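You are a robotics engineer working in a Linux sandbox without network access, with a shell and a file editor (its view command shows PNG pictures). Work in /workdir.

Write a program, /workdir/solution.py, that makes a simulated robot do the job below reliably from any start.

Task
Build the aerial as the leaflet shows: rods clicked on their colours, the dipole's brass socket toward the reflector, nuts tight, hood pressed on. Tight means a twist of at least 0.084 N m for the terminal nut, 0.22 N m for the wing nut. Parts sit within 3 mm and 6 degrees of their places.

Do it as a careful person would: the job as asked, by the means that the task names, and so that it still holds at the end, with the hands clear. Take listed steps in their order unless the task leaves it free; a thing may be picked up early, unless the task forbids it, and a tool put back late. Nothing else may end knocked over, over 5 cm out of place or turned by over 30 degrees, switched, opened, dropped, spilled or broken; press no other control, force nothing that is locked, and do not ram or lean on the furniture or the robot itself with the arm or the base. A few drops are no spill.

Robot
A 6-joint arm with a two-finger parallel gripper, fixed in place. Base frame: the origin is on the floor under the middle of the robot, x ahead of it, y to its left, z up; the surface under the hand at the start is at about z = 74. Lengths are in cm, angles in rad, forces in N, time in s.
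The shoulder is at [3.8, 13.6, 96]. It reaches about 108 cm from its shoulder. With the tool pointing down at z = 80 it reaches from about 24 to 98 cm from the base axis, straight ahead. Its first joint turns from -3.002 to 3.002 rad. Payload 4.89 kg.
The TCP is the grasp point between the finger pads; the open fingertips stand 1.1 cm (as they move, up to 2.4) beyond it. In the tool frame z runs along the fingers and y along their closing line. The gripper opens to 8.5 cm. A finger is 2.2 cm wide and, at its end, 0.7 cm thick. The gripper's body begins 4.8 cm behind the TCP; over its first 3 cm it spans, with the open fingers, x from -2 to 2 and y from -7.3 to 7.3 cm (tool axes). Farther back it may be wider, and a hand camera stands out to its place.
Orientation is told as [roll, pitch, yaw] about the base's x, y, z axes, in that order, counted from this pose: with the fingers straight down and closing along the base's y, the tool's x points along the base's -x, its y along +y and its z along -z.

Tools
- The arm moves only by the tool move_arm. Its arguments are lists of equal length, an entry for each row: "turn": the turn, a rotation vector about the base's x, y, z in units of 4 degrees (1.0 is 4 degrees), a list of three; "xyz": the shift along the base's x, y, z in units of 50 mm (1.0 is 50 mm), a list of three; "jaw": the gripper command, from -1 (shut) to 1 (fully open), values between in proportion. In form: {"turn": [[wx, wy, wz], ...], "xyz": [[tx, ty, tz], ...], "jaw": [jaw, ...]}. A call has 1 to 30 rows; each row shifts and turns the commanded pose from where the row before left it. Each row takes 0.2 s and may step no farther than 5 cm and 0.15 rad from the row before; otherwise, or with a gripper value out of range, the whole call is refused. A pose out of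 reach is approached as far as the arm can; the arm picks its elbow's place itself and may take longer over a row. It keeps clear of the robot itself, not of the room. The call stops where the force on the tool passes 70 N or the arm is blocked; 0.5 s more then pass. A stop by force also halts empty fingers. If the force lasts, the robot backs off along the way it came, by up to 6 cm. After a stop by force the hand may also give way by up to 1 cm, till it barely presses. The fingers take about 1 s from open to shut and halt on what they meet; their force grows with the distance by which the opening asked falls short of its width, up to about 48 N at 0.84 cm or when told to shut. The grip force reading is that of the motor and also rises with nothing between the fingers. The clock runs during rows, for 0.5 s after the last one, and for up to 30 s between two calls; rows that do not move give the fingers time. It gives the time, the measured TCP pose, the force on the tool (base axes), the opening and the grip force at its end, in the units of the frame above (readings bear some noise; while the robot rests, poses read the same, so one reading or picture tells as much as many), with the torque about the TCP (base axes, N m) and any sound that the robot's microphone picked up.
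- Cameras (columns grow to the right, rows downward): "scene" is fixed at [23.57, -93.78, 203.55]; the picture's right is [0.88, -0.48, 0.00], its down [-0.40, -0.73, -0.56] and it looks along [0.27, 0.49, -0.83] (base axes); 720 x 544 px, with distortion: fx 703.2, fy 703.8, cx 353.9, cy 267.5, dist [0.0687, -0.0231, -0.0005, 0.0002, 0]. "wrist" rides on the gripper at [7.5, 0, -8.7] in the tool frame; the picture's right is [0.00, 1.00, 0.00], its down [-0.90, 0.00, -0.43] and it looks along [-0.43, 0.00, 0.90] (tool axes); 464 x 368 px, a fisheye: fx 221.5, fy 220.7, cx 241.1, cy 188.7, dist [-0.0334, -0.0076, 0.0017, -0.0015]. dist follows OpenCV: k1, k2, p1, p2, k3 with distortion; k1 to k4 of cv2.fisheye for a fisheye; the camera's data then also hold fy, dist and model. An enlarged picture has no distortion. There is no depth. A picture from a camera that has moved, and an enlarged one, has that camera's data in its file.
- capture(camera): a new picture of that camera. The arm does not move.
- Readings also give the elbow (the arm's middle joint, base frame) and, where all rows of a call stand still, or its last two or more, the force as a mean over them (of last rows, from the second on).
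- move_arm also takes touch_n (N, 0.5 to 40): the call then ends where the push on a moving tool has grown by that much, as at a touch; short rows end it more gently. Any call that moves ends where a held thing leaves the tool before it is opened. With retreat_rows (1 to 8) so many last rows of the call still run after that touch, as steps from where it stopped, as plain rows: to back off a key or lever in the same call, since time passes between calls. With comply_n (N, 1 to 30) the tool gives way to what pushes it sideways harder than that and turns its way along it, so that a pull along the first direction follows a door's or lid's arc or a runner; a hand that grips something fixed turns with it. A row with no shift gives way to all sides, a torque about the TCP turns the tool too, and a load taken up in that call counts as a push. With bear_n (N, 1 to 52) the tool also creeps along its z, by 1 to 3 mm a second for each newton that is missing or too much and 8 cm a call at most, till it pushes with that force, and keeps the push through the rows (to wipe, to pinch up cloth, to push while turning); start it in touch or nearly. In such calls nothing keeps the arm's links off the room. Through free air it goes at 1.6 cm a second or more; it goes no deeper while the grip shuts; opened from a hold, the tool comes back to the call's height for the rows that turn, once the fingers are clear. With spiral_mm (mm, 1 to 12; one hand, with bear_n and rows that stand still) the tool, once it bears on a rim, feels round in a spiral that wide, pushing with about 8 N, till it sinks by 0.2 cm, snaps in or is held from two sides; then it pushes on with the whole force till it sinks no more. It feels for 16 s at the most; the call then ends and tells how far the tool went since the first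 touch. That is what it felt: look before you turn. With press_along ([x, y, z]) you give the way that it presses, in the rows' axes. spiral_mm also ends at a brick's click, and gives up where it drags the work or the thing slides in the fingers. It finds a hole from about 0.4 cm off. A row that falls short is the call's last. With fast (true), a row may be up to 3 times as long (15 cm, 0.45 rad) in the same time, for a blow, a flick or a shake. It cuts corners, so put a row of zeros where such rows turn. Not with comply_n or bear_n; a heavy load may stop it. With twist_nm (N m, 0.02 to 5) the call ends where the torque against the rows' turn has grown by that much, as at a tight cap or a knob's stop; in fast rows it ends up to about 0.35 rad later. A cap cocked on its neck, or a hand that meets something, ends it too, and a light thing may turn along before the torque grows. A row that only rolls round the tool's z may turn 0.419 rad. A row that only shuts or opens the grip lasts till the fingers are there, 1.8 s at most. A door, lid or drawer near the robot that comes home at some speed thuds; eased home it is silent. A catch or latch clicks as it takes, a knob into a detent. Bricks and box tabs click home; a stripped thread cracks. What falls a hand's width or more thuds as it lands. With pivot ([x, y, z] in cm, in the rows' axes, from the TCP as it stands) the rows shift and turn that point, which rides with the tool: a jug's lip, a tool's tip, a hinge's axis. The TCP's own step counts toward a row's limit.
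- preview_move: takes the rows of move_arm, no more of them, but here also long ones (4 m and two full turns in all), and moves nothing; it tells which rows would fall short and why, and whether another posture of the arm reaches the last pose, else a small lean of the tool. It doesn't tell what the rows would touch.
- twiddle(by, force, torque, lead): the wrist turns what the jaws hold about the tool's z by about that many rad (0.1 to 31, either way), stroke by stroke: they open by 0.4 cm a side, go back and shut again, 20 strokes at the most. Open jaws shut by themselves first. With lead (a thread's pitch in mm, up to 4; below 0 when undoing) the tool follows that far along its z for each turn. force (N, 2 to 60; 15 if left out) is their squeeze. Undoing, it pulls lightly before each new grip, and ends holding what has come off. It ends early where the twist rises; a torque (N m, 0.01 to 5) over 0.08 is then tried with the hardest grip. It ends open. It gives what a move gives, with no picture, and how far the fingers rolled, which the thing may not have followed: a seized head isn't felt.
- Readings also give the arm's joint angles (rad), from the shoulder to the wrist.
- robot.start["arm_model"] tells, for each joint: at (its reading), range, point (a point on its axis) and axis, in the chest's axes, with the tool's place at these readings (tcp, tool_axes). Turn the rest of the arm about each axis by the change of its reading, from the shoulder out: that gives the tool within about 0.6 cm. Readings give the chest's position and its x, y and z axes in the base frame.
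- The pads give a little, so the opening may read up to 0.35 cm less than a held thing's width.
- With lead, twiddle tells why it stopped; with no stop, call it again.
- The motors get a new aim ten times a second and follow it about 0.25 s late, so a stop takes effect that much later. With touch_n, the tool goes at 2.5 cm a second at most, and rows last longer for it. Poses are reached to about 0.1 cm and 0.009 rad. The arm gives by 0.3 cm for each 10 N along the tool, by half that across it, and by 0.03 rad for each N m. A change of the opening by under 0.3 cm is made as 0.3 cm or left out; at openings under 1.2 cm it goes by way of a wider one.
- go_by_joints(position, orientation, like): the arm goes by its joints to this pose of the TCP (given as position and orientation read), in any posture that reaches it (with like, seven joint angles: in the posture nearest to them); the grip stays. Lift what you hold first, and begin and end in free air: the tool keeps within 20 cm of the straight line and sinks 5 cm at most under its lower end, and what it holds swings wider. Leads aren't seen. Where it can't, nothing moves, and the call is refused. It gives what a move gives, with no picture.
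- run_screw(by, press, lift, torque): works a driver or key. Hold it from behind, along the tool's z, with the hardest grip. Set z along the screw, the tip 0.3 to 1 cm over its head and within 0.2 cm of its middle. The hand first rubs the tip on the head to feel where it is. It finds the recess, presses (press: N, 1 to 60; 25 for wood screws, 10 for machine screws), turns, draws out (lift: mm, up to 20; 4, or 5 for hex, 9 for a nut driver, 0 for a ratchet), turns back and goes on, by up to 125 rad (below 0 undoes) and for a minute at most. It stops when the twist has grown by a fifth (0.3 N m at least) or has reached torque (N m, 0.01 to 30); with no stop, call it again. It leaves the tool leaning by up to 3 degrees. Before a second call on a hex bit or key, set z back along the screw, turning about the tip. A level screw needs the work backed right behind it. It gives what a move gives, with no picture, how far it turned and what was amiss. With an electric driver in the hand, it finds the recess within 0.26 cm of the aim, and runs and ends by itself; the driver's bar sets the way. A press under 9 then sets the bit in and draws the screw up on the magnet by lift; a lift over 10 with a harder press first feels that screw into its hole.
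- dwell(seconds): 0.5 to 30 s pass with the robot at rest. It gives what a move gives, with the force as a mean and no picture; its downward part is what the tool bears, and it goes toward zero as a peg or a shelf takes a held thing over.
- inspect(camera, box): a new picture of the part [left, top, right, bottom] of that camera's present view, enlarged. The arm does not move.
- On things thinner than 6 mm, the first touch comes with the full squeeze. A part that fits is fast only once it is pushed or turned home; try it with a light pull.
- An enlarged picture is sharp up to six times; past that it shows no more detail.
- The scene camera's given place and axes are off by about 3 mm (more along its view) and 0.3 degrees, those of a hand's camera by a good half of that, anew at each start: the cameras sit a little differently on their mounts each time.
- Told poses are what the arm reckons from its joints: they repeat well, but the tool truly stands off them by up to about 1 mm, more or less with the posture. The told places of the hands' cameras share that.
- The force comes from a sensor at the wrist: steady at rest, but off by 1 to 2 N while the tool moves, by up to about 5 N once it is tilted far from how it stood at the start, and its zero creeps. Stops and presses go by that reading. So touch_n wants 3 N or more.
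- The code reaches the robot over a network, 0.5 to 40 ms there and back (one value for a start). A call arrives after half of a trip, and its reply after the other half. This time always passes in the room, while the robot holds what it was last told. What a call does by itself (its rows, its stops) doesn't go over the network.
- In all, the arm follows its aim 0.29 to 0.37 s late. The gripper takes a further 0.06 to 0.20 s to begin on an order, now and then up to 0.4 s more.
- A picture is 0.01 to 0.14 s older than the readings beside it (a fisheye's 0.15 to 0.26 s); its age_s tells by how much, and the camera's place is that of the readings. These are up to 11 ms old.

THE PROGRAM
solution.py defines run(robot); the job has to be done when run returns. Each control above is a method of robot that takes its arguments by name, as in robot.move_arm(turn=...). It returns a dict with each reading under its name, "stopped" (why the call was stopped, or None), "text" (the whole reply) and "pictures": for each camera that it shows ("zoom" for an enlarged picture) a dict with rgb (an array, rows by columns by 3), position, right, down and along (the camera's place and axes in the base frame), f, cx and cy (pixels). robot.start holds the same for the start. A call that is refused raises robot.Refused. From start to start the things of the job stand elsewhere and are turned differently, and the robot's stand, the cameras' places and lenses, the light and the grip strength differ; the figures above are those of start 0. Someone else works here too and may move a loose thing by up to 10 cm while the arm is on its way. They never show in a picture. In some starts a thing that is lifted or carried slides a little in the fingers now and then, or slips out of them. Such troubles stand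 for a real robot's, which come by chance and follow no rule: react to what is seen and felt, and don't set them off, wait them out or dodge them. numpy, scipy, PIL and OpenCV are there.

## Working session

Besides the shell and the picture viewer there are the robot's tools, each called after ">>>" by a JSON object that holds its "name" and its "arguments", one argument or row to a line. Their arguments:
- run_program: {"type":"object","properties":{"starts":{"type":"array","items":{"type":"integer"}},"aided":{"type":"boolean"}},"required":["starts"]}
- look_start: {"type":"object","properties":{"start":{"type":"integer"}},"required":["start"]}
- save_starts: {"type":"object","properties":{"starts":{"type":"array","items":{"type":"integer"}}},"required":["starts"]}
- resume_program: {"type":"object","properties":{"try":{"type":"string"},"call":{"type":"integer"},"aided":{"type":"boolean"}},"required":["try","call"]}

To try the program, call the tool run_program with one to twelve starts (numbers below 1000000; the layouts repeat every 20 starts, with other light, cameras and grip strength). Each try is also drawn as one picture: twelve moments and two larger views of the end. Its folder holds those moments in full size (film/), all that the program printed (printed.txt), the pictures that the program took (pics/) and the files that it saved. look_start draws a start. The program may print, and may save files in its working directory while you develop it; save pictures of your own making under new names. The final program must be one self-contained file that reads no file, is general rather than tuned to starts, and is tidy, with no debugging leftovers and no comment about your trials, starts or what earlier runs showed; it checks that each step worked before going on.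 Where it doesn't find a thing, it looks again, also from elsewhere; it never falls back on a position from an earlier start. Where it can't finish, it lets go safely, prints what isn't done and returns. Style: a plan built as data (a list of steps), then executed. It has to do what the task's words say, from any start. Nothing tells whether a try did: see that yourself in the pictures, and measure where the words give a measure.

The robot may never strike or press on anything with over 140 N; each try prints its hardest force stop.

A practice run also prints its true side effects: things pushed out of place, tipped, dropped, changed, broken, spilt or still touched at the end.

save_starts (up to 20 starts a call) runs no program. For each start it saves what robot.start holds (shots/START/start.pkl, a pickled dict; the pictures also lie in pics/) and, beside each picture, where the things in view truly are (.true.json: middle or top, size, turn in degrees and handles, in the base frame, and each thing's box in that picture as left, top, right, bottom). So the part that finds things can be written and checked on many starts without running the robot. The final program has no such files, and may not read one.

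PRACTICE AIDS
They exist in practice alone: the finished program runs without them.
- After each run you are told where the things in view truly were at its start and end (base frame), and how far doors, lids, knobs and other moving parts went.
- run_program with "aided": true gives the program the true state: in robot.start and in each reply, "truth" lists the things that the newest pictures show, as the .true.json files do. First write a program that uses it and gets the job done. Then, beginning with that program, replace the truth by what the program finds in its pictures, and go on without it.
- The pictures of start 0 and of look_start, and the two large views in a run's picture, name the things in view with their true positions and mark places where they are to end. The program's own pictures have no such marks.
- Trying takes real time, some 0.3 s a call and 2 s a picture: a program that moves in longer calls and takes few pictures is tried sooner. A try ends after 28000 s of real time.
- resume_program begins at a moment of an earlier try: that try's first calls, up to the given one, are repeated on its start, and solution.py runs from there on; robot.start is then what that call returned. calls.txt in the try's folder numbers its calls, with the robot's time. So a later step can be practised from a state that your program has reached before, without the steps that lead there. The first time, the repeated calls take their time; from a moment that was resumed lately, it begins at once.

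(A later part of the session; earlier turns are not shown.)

```bash
cd /workdir; cat src/30_arm.py src/40_motion.py
```

```text
# ---------------------------------------------------------------- the arm

FULL_OPENING = 8.53


def fingertip(opening):
    """How far the fingertips stand beyond the TCP at an opening."""
    return np.sqrt(5.715 ** 2 - (opening / 2 - 0.52) ** 2) - 3.275


class Setback(Exception):
    """Something did not go as planned; the step may be tried anew."""


class Arm:
    """Moves the tool and keeps track of its commanded pose (aim), its measured pose (tool) and its load."""

    def __init__(self, robot, room):
        self.robot, self.room = robot, room
        self.jaw, self.load, self.gripped, self.heard = 1.0, None, 0.0, ""
        self.note(robot.start)
        self.aim, self.trust = self.tool, 4

    def note(self, reply):
        self.reply = reply
        self.tool = pose(reply["position"], Rotation.from_euler("xyz", reply["orientation"]).as_matrix() @ TOOL_DOWN)
        self.opening = reply["opening"]
        self.force = np.array(reply["wrist_force"], float)
        self.torque = np.array(reply["moment"], float)
        self.heard += str(reply.get("heard", ""))

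    def rows(self, poses):
        before = np.concatenate([self.aim[None], poses[:-1]])
        turns = rotvec(poses[:, :3, :3] @ np.swapaxes(before[:, :3, :3], 1, 2))
        return dict(turn=(turns / np.radians(4)).tolist(), xyz=((poses - before)[:, :3, 3] / 5).tolist(),
                    jaw=[self.jaw] * len(poses))

    def move(self, *goals, step=4.5, swing=0.14, rest=0, loaded=False, **options):
        """Goes through the goals in straight lines; tells whether it got to the last."""
        poses = np.concatenate([line(a, b, step, swing) for a, b in zip((self.aim,) + goals, goals)]
                               + [goals[-1][None]] * rest)
        yields = "comply_n" in options or "bear_n" in options
        for first in range(0, len(poses), 30):
            part = poses[first:first + 30]
            self.note(self.robot.move_arm(**self.rows(part), **options))
            if "out of reach" in self.reply["text"]:
                self.aim, self.trust = self.tool, 0
                self.room.shunned.append(self.tool)
                raise Setback("the arm does not reach there")
            if self.reply["stopped"]:
                self.halted(np.concatenate([self.aim[None], part]), yields)
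                return False
            self.aim = part[-1]
        if yields:
            self.aim, self.trust = self.tool, 0
        elif not loaded:
            self.reckon()
        return True

    def travel(self, goal):
        """Goes to a pose by a free way, and comes to rest there."""
        for _ in range(3):
            width = self.opening if self.load else max(self.opening, (self.jaw + 1) * FULL_OPENING / 2)
            path = self.room.route(self.aim, goal, width, self.load)
            if path is None:
                raise Setback("there is no free way")
            arrived = self.move(*path, step=4.9, swing=0.149, rest=2)
            self.check_load()
            if arrived:
                return
            if not self.load:
                break
        raise Setback("the arm was stopped on its way")

    def check_load(self):
        """Makes sure that what was gripped is still between the fingers."""
        if self.load and self.reply["stopped"]:
            self.dwell()
        if self.load and self.opening < self.gripped - 0.2:
            thing, self.load = self.load.thing, None
            thing.pose = None
            raise Setback("the %s slipped out of the fingers" % thing.name)

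    def halted(self, path, yields):
        """After a stop the commanded pose lies on the path, as far along as the tool got."""
        fine = np.concatenate([path[:1]] + [line(a, b, 0.02, 0.004) for a, b in zip(path, path[1:])])
        off = np.linalg.norm((fine - self.tool)[:, :3] * [5, 5, 5, 1], axis=(1, 2))
        on_path = not yields and off.min() < 0.25
        self.aim, self.trust = (fine[off.argmin()], min(self.trust, 3)) if on_path else (self.tool, 0)

    def reckon(self):
        """In free air the tool stands at its aim on average, so each arrival corrects the aim a little."""
        distance, angle = gap(self.aim, self.tool)
        self.trust = 0 if distance > 0.25 or angle > 0.03 else self.trust
        share = max(1 / (self.trust + 1), 0.12)
        turn = rot(share * rotvec(self.tool[:3, :3] @ self.aim[:3, :3].T))
        self.aim = pose((self.aim + share * (self.tool - self.aim))[:3, 3], turn @ self.aim[:3, :3])
        self.trust += 1

    def set_jaws(self, opening, rows=2):
        self.jaw = float(np.clip(2 * opening / FULL_OPENING - 1, -1, 1))
        self.move(self.aim, rest=rows - 1, loaded=True)
        return self.opening

    def spread(self):
        """Has the fingers open wide during the next move, after rising to where there is room for that."""
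        lifts = shifted(self.aim, np.array([0, 2, 4, 7, 11])[:, None] * Z)
        roomy = np.argmax(self.room.hand_gap(lifts, FULL_OPENING) > 1.0) if self.jaw < 1 else 0
        if roomy:
            self.travel(lifts[roomy])
        self.jaw = 1.0

    def dwell(self, seconds=0.5):
        self.note(self.robot.dwell(seconds=seconds))

    def roll(self):
        """The reading of the arm's last joint."""
        return self.room.linkage.solve(self.aim)[0][5]

    def roll_by(self, angle, swing=0.41, **options):
        """Turns the tool about its own z, which drives a nut in if the angle is above zero."""
        return self.move(*(self.aim @ pose(axes=rot(share * angle * Z)) for share in (0.5, 1)), swing=swing, **options)


# ---------------------------------------------------------------- kinematics and free paths

class Linkage:
    """The arm's links, measured from the arm model of the start."""

    def __init__(self, start):
        model = start["arm_model"]
        points, axes = np.array(model["point"]) + start["chest position"], np.array(model["axis"])
        side = axes[1]
        self.base = points[0]
        self.upper, self.fore = (np.linalg.norm(np.cross(points[i] - points[j], side)) for i, j in ((3, 1), (4, 3)))
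        self.offsets = (points[[1, 3, 5]] - self.base) @ side
        self.wrist = abs((points[6] - points[4]) @ axes[5])
        self.hand = (np.array(model["tcp"]) - model["point"][5]) @ axes[6]
        self.limits = np.array(model["range"])[[0, 1, 3, 4, 5, 6]]

    def solve(self, T):
        """For tool poses: joint angles, how far they keep from their limits, and the places of shoulder, elbow and wrists."""
        z = T[..., :3, 2]
        centre = T[..., :3, 3] - self.hand * z
        d = centre - self.base
        q1 = np.arctan2(d[..., 1], d[..., 0]) - np.arcsin(np.clip(self.offsets[2] / np.hypot(d[..., 0], d[..., 1]), -1, 1))
        out = np.stack([np.cos(q1), np.sin(q1), 0 * q1], -1)
        side = np.cross(Z, out)
        link = unit(np.cross(z, side))
        inner = centre - self.wrist * link
        r, h = np.sum((inner - self.base) * out, -1), inner[..., 2] - self.base[2]
        bend = np.arccos(np.clip((r * r + h * h - self.upper ** 2 - self.fore ** 2) / (2 * self.upper * self.fore), -1, 1))
        q2 = np.arctan2(r, h) - np.arctan2(self.fore * np.sin(bend), self.upper + self.fore * np.cos(bend))
        dip = np.arctan2(-link[..., 2], np.sum(link * out, -1))
        x = T[..., :3, 0]
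        q = np.stack([q1, q2, bend, q2 + bend - dip, np.arccos(np.clip(np.sum(z * side, -1), -1, 1)),
                      np.arctan2(-np.sum(x * np.cross(z, link), -1), -np.sum(x * link, -1))], -1)
        slack = np.minimum(np.minimum(q - self.limits[:, 0], self.limits[:, 1] - q).min(-1), np.sin(q[..., 4]) - 0.18)
        elbow = self.base + self.upper * (np.sin(q2)[..., None] * out + np.cos(q2)[..., None] * Z)
        places = [self.base + self.offsets[0] * side, elbow + self.offsets[0] * side, elbow + self.offsets[1] * side,
                  inner + (self.offsets[1] - self.offsets[2]) * side, inner, centre]
        return q, np.minimum(slack, (r - 8) / 24), np.stack(places, -2)

    def sweep(self, A, B):
        """Poses from A to B that swing round the base, with the last joint going the way that its range allows."""
        ends = np.array([A, B])
        q = self.solve(ends)[0]
        d = ends[:, :3, 3] - self.base
        keys = np.c_[np.arctan2(d[:, 1], d[:, 0]), np.hypot(d[:, 0], d[:, 1]), d[:, 2],
                     q[:, 0], q[:, 1] + q[:, 2] - q[:, 3], q[:, 4:]]
        change = np.abs(keys[1] - keys[0])
        n = int(np.ceil(max(np.linalg.norm(change[:3] * [keys[:, 1].max(), 1, 1]) / 4.2,
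                            np.linalg.norm([keys[1, 3] - keys[0, 3] - keys[1, 6] + keys[0, 6], *change[4:6]]) / 0.125, 1)))
        azimuth, radius, height, q1, dip, q5, q6 = np.linspace(keys[0], keys[1], n + 1).T[..., None]
        axes = rot(q1 * Z) @ rot(dip * Y) @ rot((np.pi / 2 - q5) * X) @ TOOL_DOWN @ rot(q6 * Z)
        path = pose(self.base + np.c_[radius * np.cos(azimuth), radius * np.sin(azimuth), height], axes)
        path[-1] = B
        return path[1:]

    def balls(self, places):
        """Centres of balls of radius ARM_RADIUS that cover the links."""
        link = unit(places[..., 5, :] - places[..., 4, :])
        joins = [(1, 2, 0.0), (1, 2, 1.0), (0, 1, 0.6), (4, 5, 0.0), (4, 5, 0.5), (4, 5, 1.0), (3, 4, -0.15), (3, 4, 0.5)]
        joins += [(2, 3, share) for share in np.linspace(0.15, 1, 8)]
        centres = [places[..., a, :] * (1 - share) + places[..., b, :] * share for a, b, share in joins]
        return np.stack(centres + [places[..., 4, :] - 2 * link], -2)

    def own_gap(self, tools, balls):
        """The least gap of the hand to the links, and of both to the plate that the arm stands on."""
        hand = carry(tools, [CAMERA, (0, 0, 0), (0, 5, -6), (0, -5, -6), (0, 0, -13)])
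        apart = np.linalg.norm(balls[..., None, :, :] - hand[..., None, :], axis=-1) - ARM_RADIUS
        apart[..., 1:, 3:8] = apart[..., 1:, -1] = np.inf
        beyond = np.abs(np.concatenate([balls[..., 3:, :], hand], -2)) - [18, 18, self.base[2] - 16]
        plate = np.linalg.norm(np.maximum(beyond, 0), axis=-1).min(-1) - ARM_RADIUS - 1.5
        column = np.linalg.norm((hand - self.base)[..., :2], axis=-1).min(-1) - 20
        return np.minimum.reduce([apart[..., 0, :].min(-1) - 2.2, apart[..., 1:, :].min((-1, -2)) - 4, plate, column])


ARM_RADIUS = 5.6
CAMERA = (8.2, 0, -10.15)


def hand_balls(opening):
    """Rows of place and radius, in the tool's frame, of points and balls that cover the hand."""
    tip, y = fingertip(opening), opening / 2
    knee = np.array([5.5 + 0.13 * y, -6.3 - 0.55 * y])
    side = [(x, y + dy, tip - dz, 0) for x in np.linspace(-1.1, 1.1, 5) for dy in (0, 0.7) for dz in (0, 0.5, 1, 1.6, 2.3, 3, 3.8)]
    side += [(x, y + 0.9, tip - dz, 0.4) for x in both(0.4) for dz in (1.05, 1.8, 2.6, 3.4)]
    side += [(x, y + dy, tip - dz, 0.75) for x in both(0.7) for dy, dz in ((0.8, 4.5), (1.7, 4.7), (2.5, 5.1))]
    side += [(x, *p, 0.85) for x in both(0.6) for p in np.linspace((y + 2.5, tip - 5.1), knee, 5)[1:]]
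    side += [(x, *p, 0.8) for x in both(1.2) for p in np.linspace((y + 0.8, tip - 4.5), (1.3, -7.7), 5)[1:]]
    side += [(0, 2.3, -8.3, 2.0), (0, 1.2, -6.8, 2.0), (-4.2, 1.2, -9.2, 1.35), (-4.2, 1.2, -11.2, 1.35)]
    middle = [(0, 0, z, 4.2) for z in (-13.5, -17, -20.5)] + [(*(2.9 * n[:2]), -10.8, 1.0) for n in ring(1, 9, 12)]
    middle += [(*CAMERA, 2.15), (5.3, 0, -11.4, 1.0)]
    return np.concatenate([side, np.array(side) * [1, -1, 1, 1], middle])


class Thing:
    """A thing on the bench: its kind, its pose (None while unknown) and whether it is built in."""

    def __init__(self, name, kind=None):
        self.name, self.kind = name, kind or name
        self.shape = SHAPES[self.kind]
        self.pose, self.built = None, False
        self.missed = []

    def guesses(self):
        return [] if self.pose is None else [self.pose]

    def lose(self):
        """Notes that the thing is not to be found where it was thought to be."""
        self.missed.append(self.middle())
        self.pose = None

    def possible(self, places):
        """Which places are not among those where a close look found nothing."""
        return np.all([np.linalg.norm(places - miss, axis=-1) > 3 for miss in self.missed] + [np.ones(len(places))], 0)

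    def middle(self):
        return at(self.pose, self.shape.middle)

    def distance(self, points, within, T=None):
        """Distances of points from the thing, cut off at within."""
        local = carry(inv(self.pose if T is None else T), points)
        within = np.broadcast_to(np.asarray(within, float), len(local))
        near = np.flatnonzero(np.maximum.reduce([*np.maximum(self.shape.low - local, local - self.shape.high).T]) < within)
        result = within.copy()
        for first in range(0, len(near), 4000):
            some = near[first:first + 4000]
            result[some] = np.minimum(self.shape.distances(local[some]).min(0), within[some])
        return result


Load = namedtuple("Load", "thing hold")


class Room:
    """The things on the bench, the room that they leave for the arm, and the tool poses at which it has been stuck."""

    FAR = 3.0

    def __init__(self, linkage, things):
        self.linkage, self.things = linkage, things
        self.bench, self.shunned = Thing("bench"), []

    def others(self, *skip):
        return [t for t in self.things.values() if t.pose is not None and t not in skip]

    def inland(self, points):
        """How far inside the bench's outline points lie."""
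        return (BENCH_HALF - np.abs(carry(inv(self.bench.pose), points)[..., :2])).min(-1)

    def may_hold(self, thing, points):
        """Where a thing's middle may be: over the bench, clear of the leaflet, and high only if it is on the aerial."""
        leaflet, fit = self.things["leaflet"], self.inland(points) > -2
        if leaflet.pose is not None:
            fit &= (np.abs(carry(inv(leaflet.pose), points)[..., :2]) > leaflet.shape.high[:2] + 1.0).any(-1)
        if thing.name in SEATS and self.things["jig"].pose is not None:
            fit &= (points[..., 2] < BENCH_Z + 5) | (self.off_site(points) < 0)
        return fit

    def seat_of(self, part):
        return self.things["jig"].pose @ pose(SEATS[part.name])

    def off_site(self, points):
        """How far points lie outside the part of the bench that the finished aerial covers."""
        x, y, _ = np.moveaxis(carry(inv(self.things["jig"].pose), points), -1, 0)
        return np.maximum(np.abs(x - 10) - 21, np.abs(y) - (10.5 - 0.13 * x))

    def clearance(self, points, radii=0.0, skip=(), bench=True):
        """The least gap, for each set of balls, to the bench, the things on it and the walls round it."""
        flat = points.reshape(-1, 3)
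        radii = np.broadcast_to(radii, points.shape[:-1]).ravel()
        gaps = np.minimum(flat[:, 2] - BENCH_Z - radii, self.FAR) if bench else np.full(len(flat), self.FAR)
        reach = radii.max() + self.FAR
        low, high = np.array([(column.min() - reach, column.max() + reach) for column in flat.T]).T
        for thing in self.others(*skip):
            corners = carry(thing.pose, thing.shape.hull)
            if (corners.min(0) < high).all() and (corners.max(0) > low).all():
                gaps = np.minimum(gaps, thing.distance(flat, radii + self.FAR) - radii)
        along, back, _ = carry(inv(self.bench.pose), flat).T
        gaps = np.minimum(gaps, np.minimum(BENCH_HALF[0] + 5 - np.abs(along), BENCH_HALF[1] - back) - radii)
        return gaps.reshape(points.shape[:-1]).min(-1)

    def hand_gap(self, tools, opening, skip=(), bench=True):
        balls = hand_balls(opening)
        return self.clearance(carry(tools, balls[:, :3]), balls[:, 3], skip, bench)

    def arm_gap(self, tools):
        """The links' least gap to the room and to the robot itself; it shrinks, too, toward what is out of reach."""
        _, slack, places = self.linkage.solve(tools)
        balls = self.linkage.balls(places)
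        gaps = [14 * slack - 0.3, self.linkage.own_gap(tools, balls), self.clearance(balls, ARM_RADIUS)]
        return np.minimum.reduce(gaps + [0.3 * stride(tools, T) for T in self.shunned])

    def gap(self, tools, opening, load=None):
        """The least gap of arm, hand and load at each tool pose."""
        skip = (load.thing,) if load else ()
        gaps = np.minimum(self.arm_gap(tools), self.hand_gap(tools, opening, skip))
        if load:
            gaps = np.minimum(gaps, self.clearance(carry(tools @ load.hold, load.thing.shape.outline), 0.0, skip))
        return gaps

    def passable(self, path, opening, load, margin):
        """Whether a path keeps the margin; near its ends it may be as tight as they are."""
        fine = np.concatenate([path[:1]] + [line(a, b, 1.2, 0.1) for a, b in zip(path, path[1:])])
        slack = self.linkage.solve(fine)[1]
        if slack.min() < min(slack[0] - 0.01, 0.08):
            return False
        gaps = self.gap(fine, opening, load)
        level = shifted(fine, -fine[:, 2:3, 3] * Z)
        run = np.r_[0, np.cumsum(stride(level[1:], level[:-1]))]
        first, last = np.minimum(gaps[[0, -1]] - 0.15, 0.25)
        return bool((gaps >= np.minimum(margin, np.minimum(first + 0.3 * run, last + 0.3 * (run[-1] - run))))[1:].all())

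    def raised(self, T, height, opening, load):
        """T lifted till hand and load are that high above the bench, and drawn in or out where the reach ends."""
        balls = hand_balls(opening)
        lowest = (carry(T, balls[:, :3])[:, 2] - balls[:, 3]).min()
        if load:
            lowest = min(lowest, carry(T @ load.hold, load.thing.shape.hull)[:, 2].min())
        inward = unit((self.linkage.base - T[:3, 3]) * [1, 1, 0])
        tries = shifted(T, max(BENCH_Z + height - lowest, 0) * Z + np.array([0, 2, -2, 4, -4, 7, -7, 11, 16, 22])[:, None] * inward)
        return tries[np.argmax(np.minimum(self.arm_gap(tries), 2.1))]

    def route(self, A, B, opening, load=None):
        """A free path from A to B, or None."""
        for height, inner in ((0, False), (5, False), (11, False), (16, False), (16, True), (22, True), (30, False), (30, True)):
            up, down = (self.raised(T, height, opening, load) for T in (A, B))
            stops = [up, down]
            if inner:
                stops[1:1] = [shifted(T, unit((self.linkage.base - T[:3, 3]) * [1, 1, 0])
                                      * max(np.linalg.norm((T[:3, 3] - self.linkage.base)[:2]) - 45, 0)) for T in stops]
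            legs = [line(A, up, 4.2, 1)] if gap(A, up)[0] > 0.01 else []
            legs += [self.linkage.sweep(a, b) for a, b in zip(stops, stops[1:])]
            legs += [line(down, B, 4.2, 1)] if gap(down, B)[0] > 0.01 else []
            path = np.concatenate([A[None]] + legs)
            if self.passable(path, opening, load, 2.0):
                return path[1:]
        return None
```

```bash
cd /workdir; cat src/65_planning.py
```

```text
# ---------------------------------------------------------------- grips and moves

Pinch = namedtuple("Pinch", "frame half cost")
Grips = namedtuple("Grips", "tool width cost")
Move = namedtuple("Move", "hold width way_in way_out target")

PAD = 1.1
SPARE = 1.0
DROP = 0.15
LEAST_TIPS = {"nut": 0.72}


def flat_pinch(axis, xs, ys, zs, cost=0.0):
    """A block of a thing that the pads may squeeze along an axis."""
    spans, axes = np.array([xs, ys, zs], float), rot(swing_onto(Y, axis))
    return [Pinch(pose(spans.mean(1), axes), np.abs((spans[:, 1] - spans[:, 0]) / 2 @ axes), cost)]


def tube_pinches(x, z, ys, ways, cost):
    """Ways to squeeze a tube that runs along y, on either side of the thing's middle."""
    return [Pinch(pose((x, s * np.mean(ys), z), rot(angle * Y) @ rot(np.pi / 2 * Z)), np.array([np.ptp(ys) / 2, 0.3, 0.05]), cost)
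            for s in both(1) for angle in np.arange(ways) * np.pi / ways]


def pinches_of(kind):
    if kind.endswith("rod"):
        return (flat_pinch(X, both(1.0), both(1.1), (0.1, 1.65)) + flat_pinch(Y, both(0.85), both(1.26), (-1.05, 1.65))
                + flat_pinch(Z, both(0.85), both(1.1), (-1.2, 1.8), 0.3) + tube_pinches(0, 1.2, (1.5, 6.2), 2, 0.8))
    return {
        "reflector": flat_pinch(X, both(0.9), both(11.8), (0.05, 0.75)) + flat_pinch(Z, both(0.85), both(11.8), (0, 0.8), 0.3)
        + flat_pinch(Y, both(0.8), both(1.26), (-1.1, -0.1), 0.3),
        "wing nut": flat_pinch(Y, both(0.2), both(0.69), (0.05, 0.75)) + flat_pinch(X, both(1.85), both(0.18), (1.35, 1.45), 0.3),
        "dipole": flat_pinch(X, both(2.1), both(3.5), (0.1, 1.45)) + flat_pinch(Y, both(1.9), both(3.7), (0.1, 1.45), 0.4)
        + [p for ys in ((-9, -4), (4, 9)) for p in flat_pinch(X, both(1.8), ys, (0.85, 0.95), 0.3)]
        + [p for x in both(1.5) for p in tube_pinches(x, 0.9, (4, 9), 6, 0.8)],
        "balun": flat_pinch(X, both(0.9), both(0.45), (0.3, 1.1)) + flat_pinch(Y, both(0.7), both(0.65), (0.3, 1.1))
        + flat_pinch(X, both(1.2), both(2.8), (0, 0.16), 1.0),
        "nut": flat_pinch(Y, both(0.15), both(0.66), (0.05, 1.65)) + flat_pinch(Z, both(0.45), both(0.45), (0, 1.7), 0.6),
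        "hood": flat_pinch(X, both(2.1), both(3.6), (0.9, 2.8)) + flat_pinch(Y, both(2.0), both(3.7), (0.9, 2.8), 0.3)
        + flat_pinch(Z, both(2.0), both(3.6), (0, 2.9), 0.8),
    }[kind]


def pinch_grips(shape, pinch):
    """Grips on a pinch from all round its axis. Dear are those that cover little of it, leave no margin or lie off the middle."""
    width = 2 * pinch.half[1]
    patch = np.array([(x, 0, z) for x in spread(pinch.half[0], 0.2 if pinch.half[0] > 0.3 else 0.1) for z in spread(pinch.half[2], 0.1)])
    body = carry(inv(pinch.frame), np.concatenate([shape.outline, shape.skin[:, :3]]))
    beside = body[np.abs(np.abs(body[:, 1]) - width / 2 - 1.0) < 0.92]
    tools, covers, costs = [], [], []
    for axes in rot(np.radians(np.arange(0, 360, 5.0))[:, None] * Y):
        (x, _, z), (bx, _, bz) = (patch @ axes).T, (beside @ axes).T
        sides = np.linspace(-1, 1, 11 if pinch.cost > 0.7 else 31) * (x.max() + 0.9)
        ends = z.min() + np.arange(0.2, min(np.ptp(z) + 0.9, 3), 0.2 if x.max() > 2 else 0.1)
        side, end = np.array(list(itertools.product(sides, ends))).T[..., None]
        inside = np.minimum(PAD - np.abs(x - side), end - z)
        depth, covered = inside.max(-1), np.clip(inside / 0.45, 0, 1)
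        leeway = np.maximum(np.abs(bx - side) - PAD, bz - end).min(-1, initial=1)
        free = (leeway > 0.2) & (depth > 0.19)
        middles = carry(pinch.frame, covered @ patch / np.maximum(covered.sum(-1, keepdims=True), 1e-6))[free]
        tools.append((pinch.frame @ pose(np.c_[side, 0 * side, end - fingertip(width)] @ axes.T, axes))[free])
        covers.append(covered.sum(-1)[free])
        risk = sum(0.1 / (np.minimum(margin[free], 0.6) - 0.12) - 0.2 for margin in (depth, leeway))
        costs.append(0.08 * np.linalg.norm(middles - shape.middle, axis=-1) + risk)
    tools, covers, costs = map(np.concatenate, (tools, covers, costs))
    shares = np.minimum(covers / np.minimum(covers.max(), 110), 1)
    keep = shares > 0.025
    tools = np.concatenate([tools[keep], tools[keep] @ pose(axes=rot(np.pi * Z))])
    return Grips(tools, np.full(len(tools), width), np.tile(pinch.cost + costs[keep] - 0.6 * np.log(shares[keep]), 2))


@functools.cache
def grips_of(kind):
    """All grips on a kind of thing, with the tool's pose in the thing's frame."""
    return Grips(*map(np.concatenate, zip(*(pinch_grips(SHAPES[kind], pinch) for pinch in pinches_of(kind)))))


def twins(kind, T):
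    """The poses in which a thing is the same as in T."""
    count = {"nut": 12, "dipole": 1}.get(kind, 2)
    return T @ pose(axes=rot(np.arange(count)[:, None] * 2 * np.pi / count * Z))


def spare(width):
    """The opening with which the fingers go round a thing of this width."""
    return min(width + SPARE, FULL_OPENING)


def tightness(gaps, least):
    """A cost that grows as a gap shrinks, and has no bound below the least."""
    return np.where(gaps < least, np.inf, 0.12 / np.maximum(gaps, least))


def by_width(widths, function):
    """Gathers function(which, width) over the sets of grips that have the same width."""
    result = np.zeros(len(widths))
    for width in np.unique(widths):
        result[widths == width] = function(widths == width, width)
    return result


def headroom(tools, widths):
    """How far hands stay above the bench, open or shut."""
    def lowest_ball(which, width):
        balls = np.concatenate([hand_balls(width), hand_balls(spare(width))])
        balls = balls[ConvexHull(balls[:, :3] * (1 + 0.05 * balls[:, 3:])).vertices]
        return (tools[which, 2, :3] @ balls[:, :3].T - balls[:, 3]).min(-1) + tools[which, 2, 3] - BENCH_Z
    return by_width(widths, lowest_ball)


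def lean_cost(tools):
    upright = -tools[:, 2, 2]
    return np.where(upright > 0.35, 0.4 * (1 - upright) + 3 * np.maximum(0.6 - upright, 0), np.inf)


def bench_cost(T, grips):
    """The cost of the hand's lean and of its nearness to the bench, for each grip on a thing in a pose."""
    costs = lean_cost(T[:3, :3] @ grips.tool[:, :3, :3])
    some = np.isfinite(costs)
    costs[some] += 0.3 * tightness(headroom(T @ grips.tool[some], grips.width[some]) + 0.1, 0.08)
    return costs


@functools.cache
def landings_of(kind):
    """The axes with which a thing may be let go on the bench; a wing nut, which would roll on its hub, is left to tip over."""
    return rot(np.array([0, 0.5, -0.5, 1.9, -1.9, 2.09, -2.09, np.pi])[:, None] * X) if kind == "wing nut" else rests_of(kind)


def landing_cost(kind, landing, grips):
    return bench_cost(laid(SHAPES[kind], np.zeros(3), landings_of(kind)[landing], DROP), grips)


@functools.cache
def righting_grips(kind, landing):
    """The best grips that stand a thing up after a landing: one for each side that the camera may be on."""
    grips, rest = grips_of(kind), max(rests_of(kind), key=lambda axes: axes[2] @ landings_of(kind)[landing][2])
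    lying = laid(SHAPES[kind], np.zeros(3), rest)
    standing = np.flatnonzero(landings_of(kind)[:, 2, 2] > 0.8)
    costs = grips.cost + bench_cost(lying, grips) + np.min([landing_cost(kind, i, grips) for i in standing], 0)
    sides = (lying[:3, :3] @ grips.tool[:, :3, 0].T)[::2].sum(0) > 0
    best = [np.flatnonzero(sides == side)[costs[sides == side].argmin()] for side in (False, True)]
    return [(grips.tool[i], grips.width[i], costs[i]) for i in best if np.isfinite(costs[i])]


class Planner:
    """Chooses how to grip a thing, how to get it out, and where to put it down if it can't go straight to its seat."""

    def __init__(self, room):
        self.room, self.misses = room, []
        self.dice = np.random.default_rng(2)

    def reach_cost(self, tools):
        """The cost of the arm's posture at each tool pose and a little above it."""
        angles, slack, _ = self.room.linkage.solve(tools)
        slack = np.minimum(slack, self.room.linkage.solve(shifted(tools, 5 * Z))[1])
        costs = 0.02 * angles[:, 5] ** 2 + 0.3 * (1 - np.sin(angles[:, 4])) + 4 * np.maximum(0.3 - slack, 0)
        return np.where(slack > 0.17, costs, np.inf)

    def room_cost(self, tools, widths, thing):
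        """The cost of the gaps that open hands and the arm keep at these tool poses."""
        skip = (thing,)
        gaps = by_width(widths, lambda which, width: np.minimum(
            self.room.hand_gap(tools[which], spare(width), skip, bench=False),
            self.room.hand_gap(tools[which], width, skip, bench=False)))
        return tightness(gaps, 0.13) + tightness(self.room.arm_gap(tools) - 1.0, 0.2)

    def shortlist(self, costs, count):
        """The cheapest entries and a sample of the dearer ones."""
        finite = np.flatnonzero(np.isfinite(costs))
        return finite[np.argsort(costs[finite] - 0.25 * self.dice.gumbel(size=len(finite)))[:count]]

    def reachable(self, thing):
        """The grips that the arm can bring to a thing without touching the bench, with the thing's pose for each."""
        grips = grips_of(thing.kind)
        poses = twins(thing.kind, thing.pose)[:6 if thing.kind == "nut" else 1]
        costs = np.array([grips.cost + bench_cost(T, grips) for T in poses])
        which, index = np.nonzero(np.isfinite(costs))
        tools = poses[which] @ grips.tool[index]
        costs = costs[which, index] + self.reach_cost(tools) + sum(0.8 * (stride(tools, T) < 5) for T in self.misses)
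        return tools, Grips(grips.tool[index], grips.width[index], costs)

    def ways_out(self, thing, count=700):
        """Lists of poses that get a thing clear, so that it can rise freely after the last; short ones come first."""
        T, dice, found = thing.pose, self.dice, []
        ways = [[shifted(T, 3 * unit(Z + d))] for d in [0 * Z, *0.6 * ring(1, 9, 12)]]
        if gap(T, self.room.seat_of(thing))[0] < 1:
            return ways[:1]
        for length in np.linspace(1, 20 ** 0.5, count) ** 2:
            lifted = shifted(T, dice.uniform(0.55, 1.8) * Z)
            direction = rot(dice.choice([0, np.pi, *dice.uniform(-np.pi, np.pi, 4)]) * Z) @ unit(T[:3, 1] * [1, 1, 0])
            yaw = dice.choice([0, dice.uniform(-1, 1)]) * min(length / 5, 0.9)
            ways.append([lifted, shifted(turned(lifted, yaw * Z, thing.middle()), length * direction)])
        for way in ways:
            poses = self.along(T, way, 10)
            gaps = self.room.clearance(carry(poses, thing.shape.outline), 0.0, (thing,))
            if (gaps >= np.clip(0.15 * stride(poses, T) - 0.3, min(gaps[0], 0) - 0.1, 0.4)).all():
                found.append(way)
            if len(found) >= 14:
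                break
        return found

    @staticmethod
    def along(start, way, rise):
        """Closely spaced poses from a start along a way, and straight up from its end."""
        stops = [start, *way, shifted(way[-1], rise * Z)]
        return np.concatenate([start[None]] + [line(a, b, 0.7, 0.06) for a, b in zip(stops, stops[1:])])

    def clear_way(self, tool, opening, ways, skip):
        """The first of these lists of tool poses that the hand can follow and rise from; None if none."""
        for way in ways:
            tools = self.along(tool, way, 3)
            gaps = np.minimum(self.room.hand_gap(tools, opening, skip), self.room.arm_gap(tools) - 0.8)
            if gaps[1:].min() >= np.clip(gaps[0] - 0.3, 0.02, 0.25):
                return way
        return None

    def way_in(self, tool, width):
        """Where the open hand starts from to get to a grip, or goes to when it leaves it."""
        ways = [[shifted(tool, length * unit(share * Z - (1 - share) * tool[:3, 2]))]
                for length in (3.5, 7, 12) for share in (0, 0.5, 1)]
        return self.clear_way(tool, spare(width), ways, ())

    def complete(self, thing, tools, grips, target_for, limit=np.inf):
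        """The cheapest of these grips for which there are ways in and out and a target."""
        some = self.shortlist(np.where(grips.cost < limit, grips.cost, np.inf), 1500)
        if not len(some):
            return None
        costs = grips.cost[some] + self.room_cost(tools[some], grips.width[some], thing)
        costs[costs > limit] = np.inf
        ranked = [i for i in np.r_[np.argsort(costs)[:8], self.shortlist(costs, 50)] if np.isfinite(costs[i])]
        ways = self.ways_out(thing) if ranked else []
        for i in some[ranked] if ways else []:
            load, width = Load(thing, inv(grips.tool[i])), grips.width[i]
            way_in = self.way_in(tools[i], width)
            carried = (way @ inv(thing.pose) @ tools[i] for way in ways)
            way_out = None if way_in is None else self.clear_way(tools[i], width, carried, (thing,))
            target = None if way_out is None else target_for(load, width, way_out[-1])
            if target is not None:
                self.cost = costs[some == i][0]
                return Move(load.hold, width, [way_in[0], tools[i]], list(way_out), target)
        return None

    def to_seat(self, thing, seat, lenient):
        """A move that takes a thing to its seat, in an upright hand near its middle unless lenient; None if there is none."""
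        tools, grips = self.reachable(thing)
        offsets, turned_on = np.hypot(*grips.tool[:, :2, 3].T), thing.kind.endswith("nut")
        plain = (grips.tool[:, 2, 2] < -0.9999) & (offsets < 3.0)
        costs = np.where(plain, 0, 1.5 + lean_cost(grips.tool) if lenient and not turned_on else np.inf)
        grips = grips._replace(cost=grips.cost + costs + offsets * (4 if turned_on else 0.15))
        suited = grips.tool[:, 2, 3] - fingertip(grips.width) > LEAST_TIPS.get(thing.kind, -9)
        keep = self.shortlist(np.where(suited, grips.cost, np.inf), 60 if thing.kind == "nut" else 400)
        tools, grips = tools[keep], Grips(*(column[keep] for column in grips))
        if not len(keep):
            return None
        seats = twins(thing.kind, seat)
        costs = np.array([self.reach_cost(T @ grips.tool) + self.room_cost(T @ grips.tool, grips.width, thing) for T in seats])

        def best_seat(load, width, start):
            i = np.abs(grips.tool - inv(load.hold)).sum((1, 2)).argmin()
            T = seats[costs[:, i].argmin()]
            return T if self.room.route(start, shifted(T @ grips.tool[i], 3 * Z), width, load) is not None else None
        return self.complete(thing, tools, grips._replace(cost=grips.cost + costs.min(0)), best_seat)

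    def to_bench(self, thing, limit=np.inf):
        """A move that puts a thing on a bare spot, as nearly upright as a grip within the limit of cost allows; else None."""
        tools, grips = self.reachable(thing)
        ups = landings_of(thing.kind)[:, 2, 2]
        all_costs = np.array([grips.cost + landing_cost(thing.kind, i, grips) for i in range(len(ups))])
        for landing in np.argsort(all_costs.min(1, initial=9) - 2 * ups - 20 * np.digitize(ups, (-0.8, 0.8))):
            costs = all_costs[landing]
            spots = functools.cache(lambda: self.spots(thing, landing))
            move = self.complete(thing, tools, grips._replace(cost=costs), lambda *held: self.best_spot(*spots(), *held), limit)
            if move is not None:
                return move
        return None if limit == np.inf else self.to_bench(thing)

    def spot_for(self, load, tool, width):
        """A bare spot for what the hand holds, with the landing that is nearest to how it hangs; None if there is none."""
        load.thing.pose = tool @ load.hold
        landing = np.argmax(landings_of(load.thing.kind)[:, 2] @ load.thing.pose[2, :3])
        return self.best_spot(*self.spots(load.thing, landing), load, width, tool)

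    def spots(self, thing, landing):
        """Poses on the bench for a landing, and their costs: cheap is what is roomy, near by and handy for the next grip."""
        room, base, shape = self.room, self.room.linkage.base, thing.shape
        places = carry(room.bench.pose, [(x, y, 0) for x in spread(BENCH_HALF[0], 3) for y in spread(BENCH_HALF[1], 3)])
        radii = np.linalg.norm((places - base)[:, :2], axis=1)
        places = places[(radii > 34) & (radii < 90) & (room.inland(places) > 7)]
        axes = rot(spread(np.pi, np.pi / 6)[:, None] * Z) @ landings_of(thing.kind)[landing]
        poses = laid(shape, np.repeat(places, len(axes), 0), np.tile(axes, (len(places), 1, 1)))
        marks = carry(poses, shape.middle + np.linspace(-1, 1, 9)[:, None] * shape.high[1] * Y).reshape(-1, 3)
        free = np.min([t.distance(marks, 12) for t in room.others(thing)] + [room.off_site(marks), room.inland(marks)], 0)
        free = free.reshape(-1, 9).min(-1) - np.linalg.norm((shape.high - shape.low)[::2]) / 2
        middles = at(poses, shape.middle)
        costs = 20 * tightness(free, 0.7) + 0.012 * np.linalg.norm(middles - thing.middle(), axis=1)
        costs += np.square((np.linalg.norm((middles - base)[:, :2], axis=1) - 56) / 35)
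        some = self.shortlist(costs, 700)
        poses, costs = poses[some], costs[some]
        onward = [cost + self.reach_cost(poses @ tool) + 6 * self.room_cost(poses @ tool, np.full(len(some), width), thing)
                  for tool, width, cost in righting_grips(thing.kind, landing) if len(some)]
        return poses, costs + (np.minimum(np.min(onward, 0), 9) if onward else 0)

    def best_spot(self, poses, costs, load, width, start):
        tools = poses @ inv(load.hold)
        costs = costs + self.reach_cost(tools)
        some = self.shortlist(costs, 150)
        if not len(some):
            return None
        costs = costs[some] + 6 * self.room_cost(tools[some], np.full(len(some), width), load.thing)
        for i in some[np.argsort(costs)[:min(np.isfinite(costs).sum(), 4)]]:
            if self.room.route(start, shifted(tools[i], 2 * Z), width, load) is not None:
                return poses[i]
        return None

    def to_open(self, thing):
        """Tool poses between which the shut fingers, set on top of a thing, drag it into the open; None if there are none."""
        room, skip = self.room, (thing,)
        skin = carry(thing.pose, thing.shape.skin[:, :3])
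        top = skin[skin[:, 2] > skin[:, 2].max() - 0.05].mean(0)
        starts = pose(top + fingertip(0) * Z, rot(spread(np.pi, np.pi / 6)[:, None] * Z) @ TOOL_DOWN)
        steps, outline = 3 * ring(1, 9, 24), carry(thing.pose, thing.shape.outline)
        gaps = room.clearance(outline + np.linspace(0, steps, 7)[..., None, :], 0.0, skip, bench=False)
        gains = np.where((gaps.min(0) > gaps[0] - 0.1) & (room.inland(top + steps) > 5), gaps[-1] - gaps[0], 0)
        for step in steps[np.argsort(-gains)[:np.sum(gains > 0.5)]]:
            paths = shifted(starts, np.linspace(0 * step, step, 4)[:, None])
            costs = self.reach_cost(starts) + tightness(room.hand_gap(paths, 0, skip).min(0), 0.15) + tightness(room.arm_gap(starts), 1.2)
            if np.isfinite(costs.min()):
                return paths[[0, -1], costs.argmin()]
        return None

    def in_the_way(self, thing):
        """A loose part whose removal would let a thing be moved; None if there is none."""
        near = [t for t in self.room.others(thing) if not t.built and t.kind not in FLAT]
        outline = carry(thing.pose, thing.shape.outline)
        near = sorted((t for t in near if t.distance(outline, 9).min() < 8), key=lambda t: t.distance(outline, 9).min())[:3]
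        for group in [[t] for t in near] + [near] * (len(near) > 1):
            rest = copy.copy(self.room)
            rest.things = {name: t for name, t in self.room.things.items() if t not in group}
            if Planner(rest).to_bench(thing) is not None:
                return group[0]
        return None
```

```bash
cd /workdir; cat src/70_handling.py src/80_building.py src/90_plan.py
```

```text
# ---------------------------------------------------------------- picking up and putting down

SQUEEZE = {"hood": 0.4}
FAIR_COST = 2.5


class Hands:
    """Picks things up, carries them and puts them down."""

    def __init__(self, arm, eyes, planner):
        self.arm, self.eyes, self.planner = arm, eyes, planner

    def pick(self, thing, move):
        arm = self.arm
        arm.set_jaws(spare(move.width), 1)
        arm.travel(move.way_in[0])
        if not self.eyes.still_there(thing):
            raise Setback("the %s has moved" % thing.name)
        grip = move.way_in[1]
        arm.move(shifted(grip, unit((move.way_in[0] - grip)[:3, 3])), grip, step=0.5, touch_n=5, rest=1)
        if gap(arm.tool, grip)[0] > 0.3:
            raise self.missed(move, "the fingers met something on their way to the %s" % thing.name)
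        arm.gripped = arm.set_jaws(move.width - SQUEEZE.get(thing.kind, 0.9), 3)
        if not -0.38 < arm.gripped - move.width < 0.25:
            arm.set_jaws(spare(move.width))
            raise self.missed(move, "the fingers did not close on the %s as they should" % thing.name)
        arm.load = Load(thing, shifted(move.hold, at(inv(arm.tool), grip[:3, 3]) * [1, 0, 1]))
        arm.move(*move.way_out, step=1.5)
        arm.check_load()

    def missed(self, move, trouble):
        """Draws back from a grip that has failed, and has the planner prefer others."""
        self.planner.misses.append(move.way_in[1])
        self.arm.move(move.way_in[0])
        return Setback(trouble)

    def tool_for(self, T, height=0.0):
        """The tool's pose that has the load this high above a pose."""
        return shifted(T @ inv(self.arm.load.hold), height * Z)

    def hover(self, T, height):
        """Carries the load to this high above a pose, and makes up for how it has slid."""
        self.arm.travel(self.tool_for(T, height + 1.0))
        self.arm.load = self.arm.load._replace(hold=self.eyes.in_hand(*self.arm.load))
        self.arm.move(self.tool_for(T, height))
        self.arm.check_load()

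    def let_go(self, T=None):
        """Opens the fingers, leaving the load where it is or where it will settle, and draws back."""
        arm = self.arm
        thing, hold = arm.load
        thing.pose, arm.load = arm.tool @ hold if T is None else T, None
        arm.set_jaws(spare(arm.gripped + 0.1), 3)
        way = self.planner.way_in(arm.aim, arm.gripped + 0.1)
        arm.move(shifted(arm.aim, -3.5 * arm.aim[:3, 2]) if way is None else way[0], step=1.2)

    def put_down(self, T):
        self.hover(T, 0.8)
        self.arm.move(self.tool_for(T, -0.12), step=0.12, touch_n=3)
        self.arm.check_load()
        self.let_go(T)

    def free(self):
        """Puts down whatever the hand still holds: on a bare spot, or for want of one on what is under it."""
        arm = self.arm
        if arm.load:
            arm.move(shifted(arm.aim, 3.5 * Z), step=1.0)
            arm.check_load()
            spot = self.planner.spot_for(arm.load, arm.aim, arm.opening)
            if spot is not None:
                arm.travel(self.tool_for(spot, 2.0))
            height = lowest(arm.load.thing.shape, arm.aim @ arm.load.hold)
            arm.move(shifted(arm.aim, -(height + 1.0) * Z), step=0.15, touch_n=3)
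            self.let_go()

    def drag(self, thing):
        """Draws a thing out of a spot where the fingers can't get round it."""
        arm, way = self.arm, self.planner.to_open(thing)
        if way is None:
            raise Setback("there is no way to grip the %s" % thing.name)
        step = (way[1] - way[0])[:3, 3]
        arm.set_jaws(0)
        arm.travel(shifted(way[0], 1.5 * Z))
        arm.move(shifted(way[0], -0.4 * Z), step=0.15, touch_n=4, loaded=True)
        arm.move(arm.aim, rest=3, bear_n=7)
        arm.move(shifted(arm.aim, step), step=0.3, bear_n=7)
        arm.move(shifted(arm.aim, 3 * Z), step=1.2)
        thing.pose = shifted(thing.pose, step)

    def put_aside(self, thing, limit=FAIR_COST, depth=0):
        """Moves a thing to a bare spot; if it is hemmed in, a loose part that is in its way instead, or else drags it out."""
        move = self.planner.to_bench(thing, limit)
        if move is not None:
            self.pick(thing, move)
            return self.put_down(move.target)
        hindrance = self.planner.in_the_way(thing) if depth < 2 else None
        if hindrance is None:
            return self.drag(thing)
        self.eyes.locate(hindrance)
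        return self.put_aside(hindrance, limit, depth + 1)

    def fetch(self, thing, seat):
        """Takes a thing in a grip that suits its seat, first standing it up if need be; returns the seat turned to suit."""
        for attempt in range(6):
            self.eyes.locate(thing)
            move = self.planner.to_seat(thing, seat, attempt > 1)
            if move is not None:
                self.pick(thing, move)
                return move.target
            self.put_aside(thing, FAIR_COST + 0.5 * attempt)
        raise Setback("the %s won't stand up" % thing.name)
# ---------------------------------------------------------------- building

THINGS = [*FLAT, "dipole", *(colour + " rod" for colour in ROD_LENGTHS), "reflector", "hood", "balun",
          "first nut", "second nut", "wing nut"]

# How high above its seat each part first meets the aerial, and below what height it is caught there.
HEIGHTS = {"reflector": (1.8, 0.4), "wing nut": (1.0, 0.85), "dipole": (1.2, 0.6), "balun": (1.05, 0.4), "nut": (0.9, 0.82),
           "hood": (2.3, 0.42), **{colour + " rod": (1.2, 0.6) for colour in ROD_LENGTHS}}

# The parts that nothing guides along the boom while they are let down.
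STRADDLING = ["dipole", *(colour + " rod" for colour in ROD_LENGTHS)]

# How the fingers drive a nut: the height of their tips above its seat at the first stroke and at the last, their opening while
# they drive and while they go back, the play before the nut follows, the fewest strokes and the twist to reach (N m).
# They work the wing nut as a fork round its hub.
Drive = namedtuple("Drive", "first_tips tips shut loose play strokes twist")
DRIVES = {"wing nut": Drive(0.5, 0.37, 1.7, 4.7, 0.49, 1, 0.33), "nut": Drive(1.7, 1.36, 0.4, 2.3, 1.2, 8, 0.11)}
STROKE_END, ROLL_END = 1.9, 2.75
HARDEST_PRESS = 56


class Builder:
    """The steps of the job. Each checks its result, and raises Setback if it has to be tried anew."""

    def __init__(self, robot):
        kinds = {"first nut": "nut", "second nut": "nut"}
        self.things = {name: Thing(name, kinds.get(name)) for name in THINGS}
        self.room = Room(Linkage(robot.start), self.things)
        self.arm = Arm(robot, self.room)
        self.eyes, self.planner = Eyes(robot, self.arm, self.room), Planner(self.room)
        self.hands = Hands(self.arm, self.eyes, self.planner)

    def find(self, jig):
        """Surveys the bench and measures the jig."""
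        views = self.eyes.begin()
        if jig.pose is None or self.things["leaflet"].pose is None:
            raise Setback("the jig or the leaflet is not to be seen")
        self.eyes.calibrate(views)
        jig.built = True
        for name in SEATS:
            if self.things[name].pose is None or self.things[name].shape.radius < 2.5:
                self.eyes.locate(self.things[name])

    def covered_by(self, element):
        """The loose parts on the aerial's site that an element would make hard to get at."""
        place = carry(self.room.seat_of(element), element.shape.outline)
        outlines = {t: carry(t.pose, t.shape.outline) for t in self.room.others(element) if t.name in SEATS and not t.built}
        return [t for t, outline in outlines.items()
                if self.room.off_site(outline).min() < 0.5 and cdist(outline[:, :2], place[:, :2]).min() < 8]

    def make_room(self, element):
        """Takes away the parts that an element would cover."""
        for _ in SEATS:
            for part in self.covered_by(element)[:1]:
                self.eyes.locate(part)
                self.hands.put_aside(part)

    def offset(self, seat):
        """Where the load stands, seen from a seat."""
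        return (inv(seat) @ self.arm.tool @ self.arm.load.hold)[:3, 3]

    def bring(self, part):
        """Fetches a part and lets it down on its seat till it is caught there; returns the seat turned to suit."""
        arm, (entry, caught) = self.arm, HEIGHTS[part.kind]
        seat = self.hands.fetch(part, self.room.seat_of(part))
        self.hands.hover(seat, entry + 0.4)
        ways, aim = np.array([part.kind not in STRADDLING, 1, 0]), seat
        for _ in range(4):
            arm.move(self.hands.tool_for(aim, -0.05), step=0.2, touch_n=5, loaded=True)
            arm.check_load()
            if self.offset(seat)[2] < caught:
                return seat
            arm.move(arm.aim, rest=9, bear_n=8, spiral_mm=4, press_along=[0, 0, -1])
            arm.check_load()
            if self.offset(seat)[2] < -0.5:
                break
            aim = seat @ pose(self.offset(seat) * ways)
            arm.move(self.hands.tool_for(aim, self.offset(seat)[2] + 0.25), loaded=True)
        raise Setback("the %s does not go onto its seat" % part.name)

    def lay_on(self, part):
        """Leaves a part lying in its seat."""
        self.hands.let_go(self.bring(part))
        if not self.eyes.still_there(part):
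            raise Setback("the %s does not stay in its seat" % part.name)
        part.built = True

    def click_on(self, part):
        """Lays a part in its seat and presses on its middle with the shut fingers, harder and harder till it snaps."""
        arm = self.arm
        if not part.built:
            arm.heard = ""
            self.lay_on(part)
        upright = rot(swing_onto(arm.aim[:3, 2], -Z)) @ arm.aim[:3, :3]
        above = pose(part.pose[:3, 3] + (part.shape.high[2] + fingertip(0) + 1.0) * Z, upright)
        arm.set_jaws(0)
        arm.travel(above)
        arm.move(shifted(above, -2.4 * Z), step=0.2, touch_n=3, loaded=True)
        for _ in range(14):
            if "snap" not in arm.heard and arm.force[2] < HARDEST_PRESS:
                arm.move(shifted(arm.aim, -0.2 * Z), rest=1, loaded=True)
        arm.move(shifted(above, 1.5 * Z), step=1.5)
        if arm.heard.rfind("snap") <= arm.heard.rfind("pop"):
            part.built = False
            raise Setback("the %s does not click" % part.name)

    def regain(self, nut):
        """Feels whether a nut sits on its stud already, as it may after a setback, and if so grips it there."""
        arm, drive, place = self.arm, DRIVES[nut.kind], self.room.seat_of(nut)[:3, 3]
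        tools = twins("nut", pose(place + (drive.tips + fingertip(drive.shut)) * Z, TOOL_DOWN))
        tool = tools[self.planner.reach_cost(tools).argmin()]
        nut.pose, nut.built = None, False
        arm.set_jaws(drive.loose, 3)
        arm.travel(shifted(tool, 3.5 * Z))
        if arm.move(tool, step=0.5, touch_n=5) and arm.set_jaws(0.4, 5) > 0.9:
            axes = tool[:3, :3] @ TOOL_DOWN @ rot((arm.opening > 2.5) * np.pi / 2 * Z)
            arm.load, arm.gripped = Load(nut, inv(arm.tool) @ pose(place + HEIGHTS[nut.kind][1] * Z, axes)), arm.opening
        else:
            arm.set_jaws(drive.loose)
            arm.move(shifted(tool, 3.5 * Z))

    def start_thread(self, nut):
        """Turns a nut on its stud under a light push till the thread holds it against a light pull."""
        arm = self.arm
        for _ in range(3):
            arm.roll_by(min(STROKE_END - 2.2 - arm.roll(), 0), 0.2, loaded=True)
            arm.check_load()
            arm.roll_by(2.2, 0.15, bear_n=4)
            arm.check_load()
            bearing = arm.tool
            arm.move(shifted(bearing, 0.5 * Z), step=0.17, rest=1, loaded=True)
            arm.check_load()
            held = arm.tool[2, 3] - bearing[2, 3] < 0.18
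            arm.move(shifted(bearing, 0.1 * Z), step=0.2, loaded=True)
            if held:
                nut.pose, nut.built, arm.load = pose(self.room.seat_of(nut)[:3, 3], (bearing @ arm.load.hold)[:3, :3]), True, None
                return
        raise Setback("the thread does not take the %s" % nut.name)

    def stroke(self, nut, centre, binds):
        """Takes a nut afresh and turns it, in small steps once it binds; returns the twists of these steps, sorted."""
        arm, drive, twists = self.arm, DRIVES[nut.kind], [0.0] * 3
        arm.move(pose(centre, arm.aim[:3, :3]))
        square = arm.roll() - np.arctan2(*(inv(nut.pose) @ arm.aim)[:2, 1])
        arm.roll_by((square + ROLL_END) % np.pi - ROLL_END - arm.roll(), rest=2)
        zero = arm.torque[2]
        arm.set_jaws(drive.shut)
        binds = (binds or not arm.roll_by(STROKE_END - arm.roll(), twist_nm=0.7 * drive.twist, loaded=True)
                 or arm.torque[2] - zero > 0.6 * drive.twist)
        while binds and arm.roll() < ROLL_END and twists[-3] < drive.twist:
            arm.move(pose(centre, arm.aim[:3, :3] @ rot(0.1 * Z)), rest=1, loaded=True)
            bisect.insort(twists, arm.torque[2] - zero)
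        nut.pose = pose(nut.pose[:3, 3], rot(drive.play * Z) @ arm.aim[:3, :3] @ TOOL_DOWN)
        arm.set_jaws(drive.loose)
        return twists

    def tighten(self, nut):
        """Drives a nut down its thread till three readings of one stroke show it tight."""
        arm, drive, twists = self.arm, DRIVES[nut.kind], [0.0]
        axis = np.r_[arm.tool[:2, 3], nut.pose[2, 3] + fingertip(drive.shut)]
        arm.set_jaws(drive.loose)
        arm.move(arm.aim, rest=1)
        for count in range(1, 21):
            tips = np.interp(count, (1, 8), (drive.first_tips, drive.tips))
            twists = self.stroke(nut, axis + tips * Z, twists[-1] > 0.6 * drive.twist)
            if count >= drive.strokes and twists[-3] >= drive.twist:
                break
        arm.move(shifted(arm.aim, 3.5 * Z), step=1.2)
        if twists[-3] < drive.twist:
            raise Setback("the %s does not come tight" % nut.name)

    def screw_on(self, nut):
        if nut.built or nut.pose is None:
            self.regain(nut)
        if not self.arm.load:
            self.bring(nut)
        self.start_thread(nut)
        self.tighten(nut)

    def withdraw(self, jig):
        self.arm.spread()
        self.arm.travel(self.room.raised(self.arm.aim, 22, FULL_OPENING, None))
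# ---------------------------------------------------------------- the plan

PLAN_OF_WORK = [
    (Builder.find, "jig"),
    (Builder.make_room, "reflector"),
    (Builder.lay_on, "reflector"),
    (Builder.screw_on, "wing nut"),
    (Builder.make_room, "dipole"),
    (Builder.click_on, "dipole"),
    (Builder.lay_on, "balun"),
    (Builder.screw_on, "first nut"),
    (Builder.screw_on, "second nut"),
    (Builder.click_on, "hood"),
    *((action, colour + " rod") for colour in ROD_LENGTHS for action in (Builder.make_room, Builder.click_on)),
    (Builder.withdraw, "jig"),
]
ATTEMPTS = 8


def attempt(robot, builder, action, name):
    """Carries out a step, trying anew after a setback; tells whether it was done."""
    for _ in range(ATTEMPTS):
        try:
            builder.hands.free()
            action(builder, builder.things[name])
            return True
        except (Setback, robot.Refused) as trouble:
            print("%s, %s: %s" % (action.__name__, name, trouble))
    return False


def run(robot):
    builder = Builder(robot)
    for index, (action, name) in enumerate(PLAN_OF_WORK):
        if not attempt(robot, builder, action, name):
            print("Not done:", "; ".join("%s, %s" % (a.__name__, n) for a, n in PLAN_OF_WORK[index:-1]))
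            attempt(robot, builder, *PLAN_OF_WORK[-1])
            return
    print("The aerial is built.")
```

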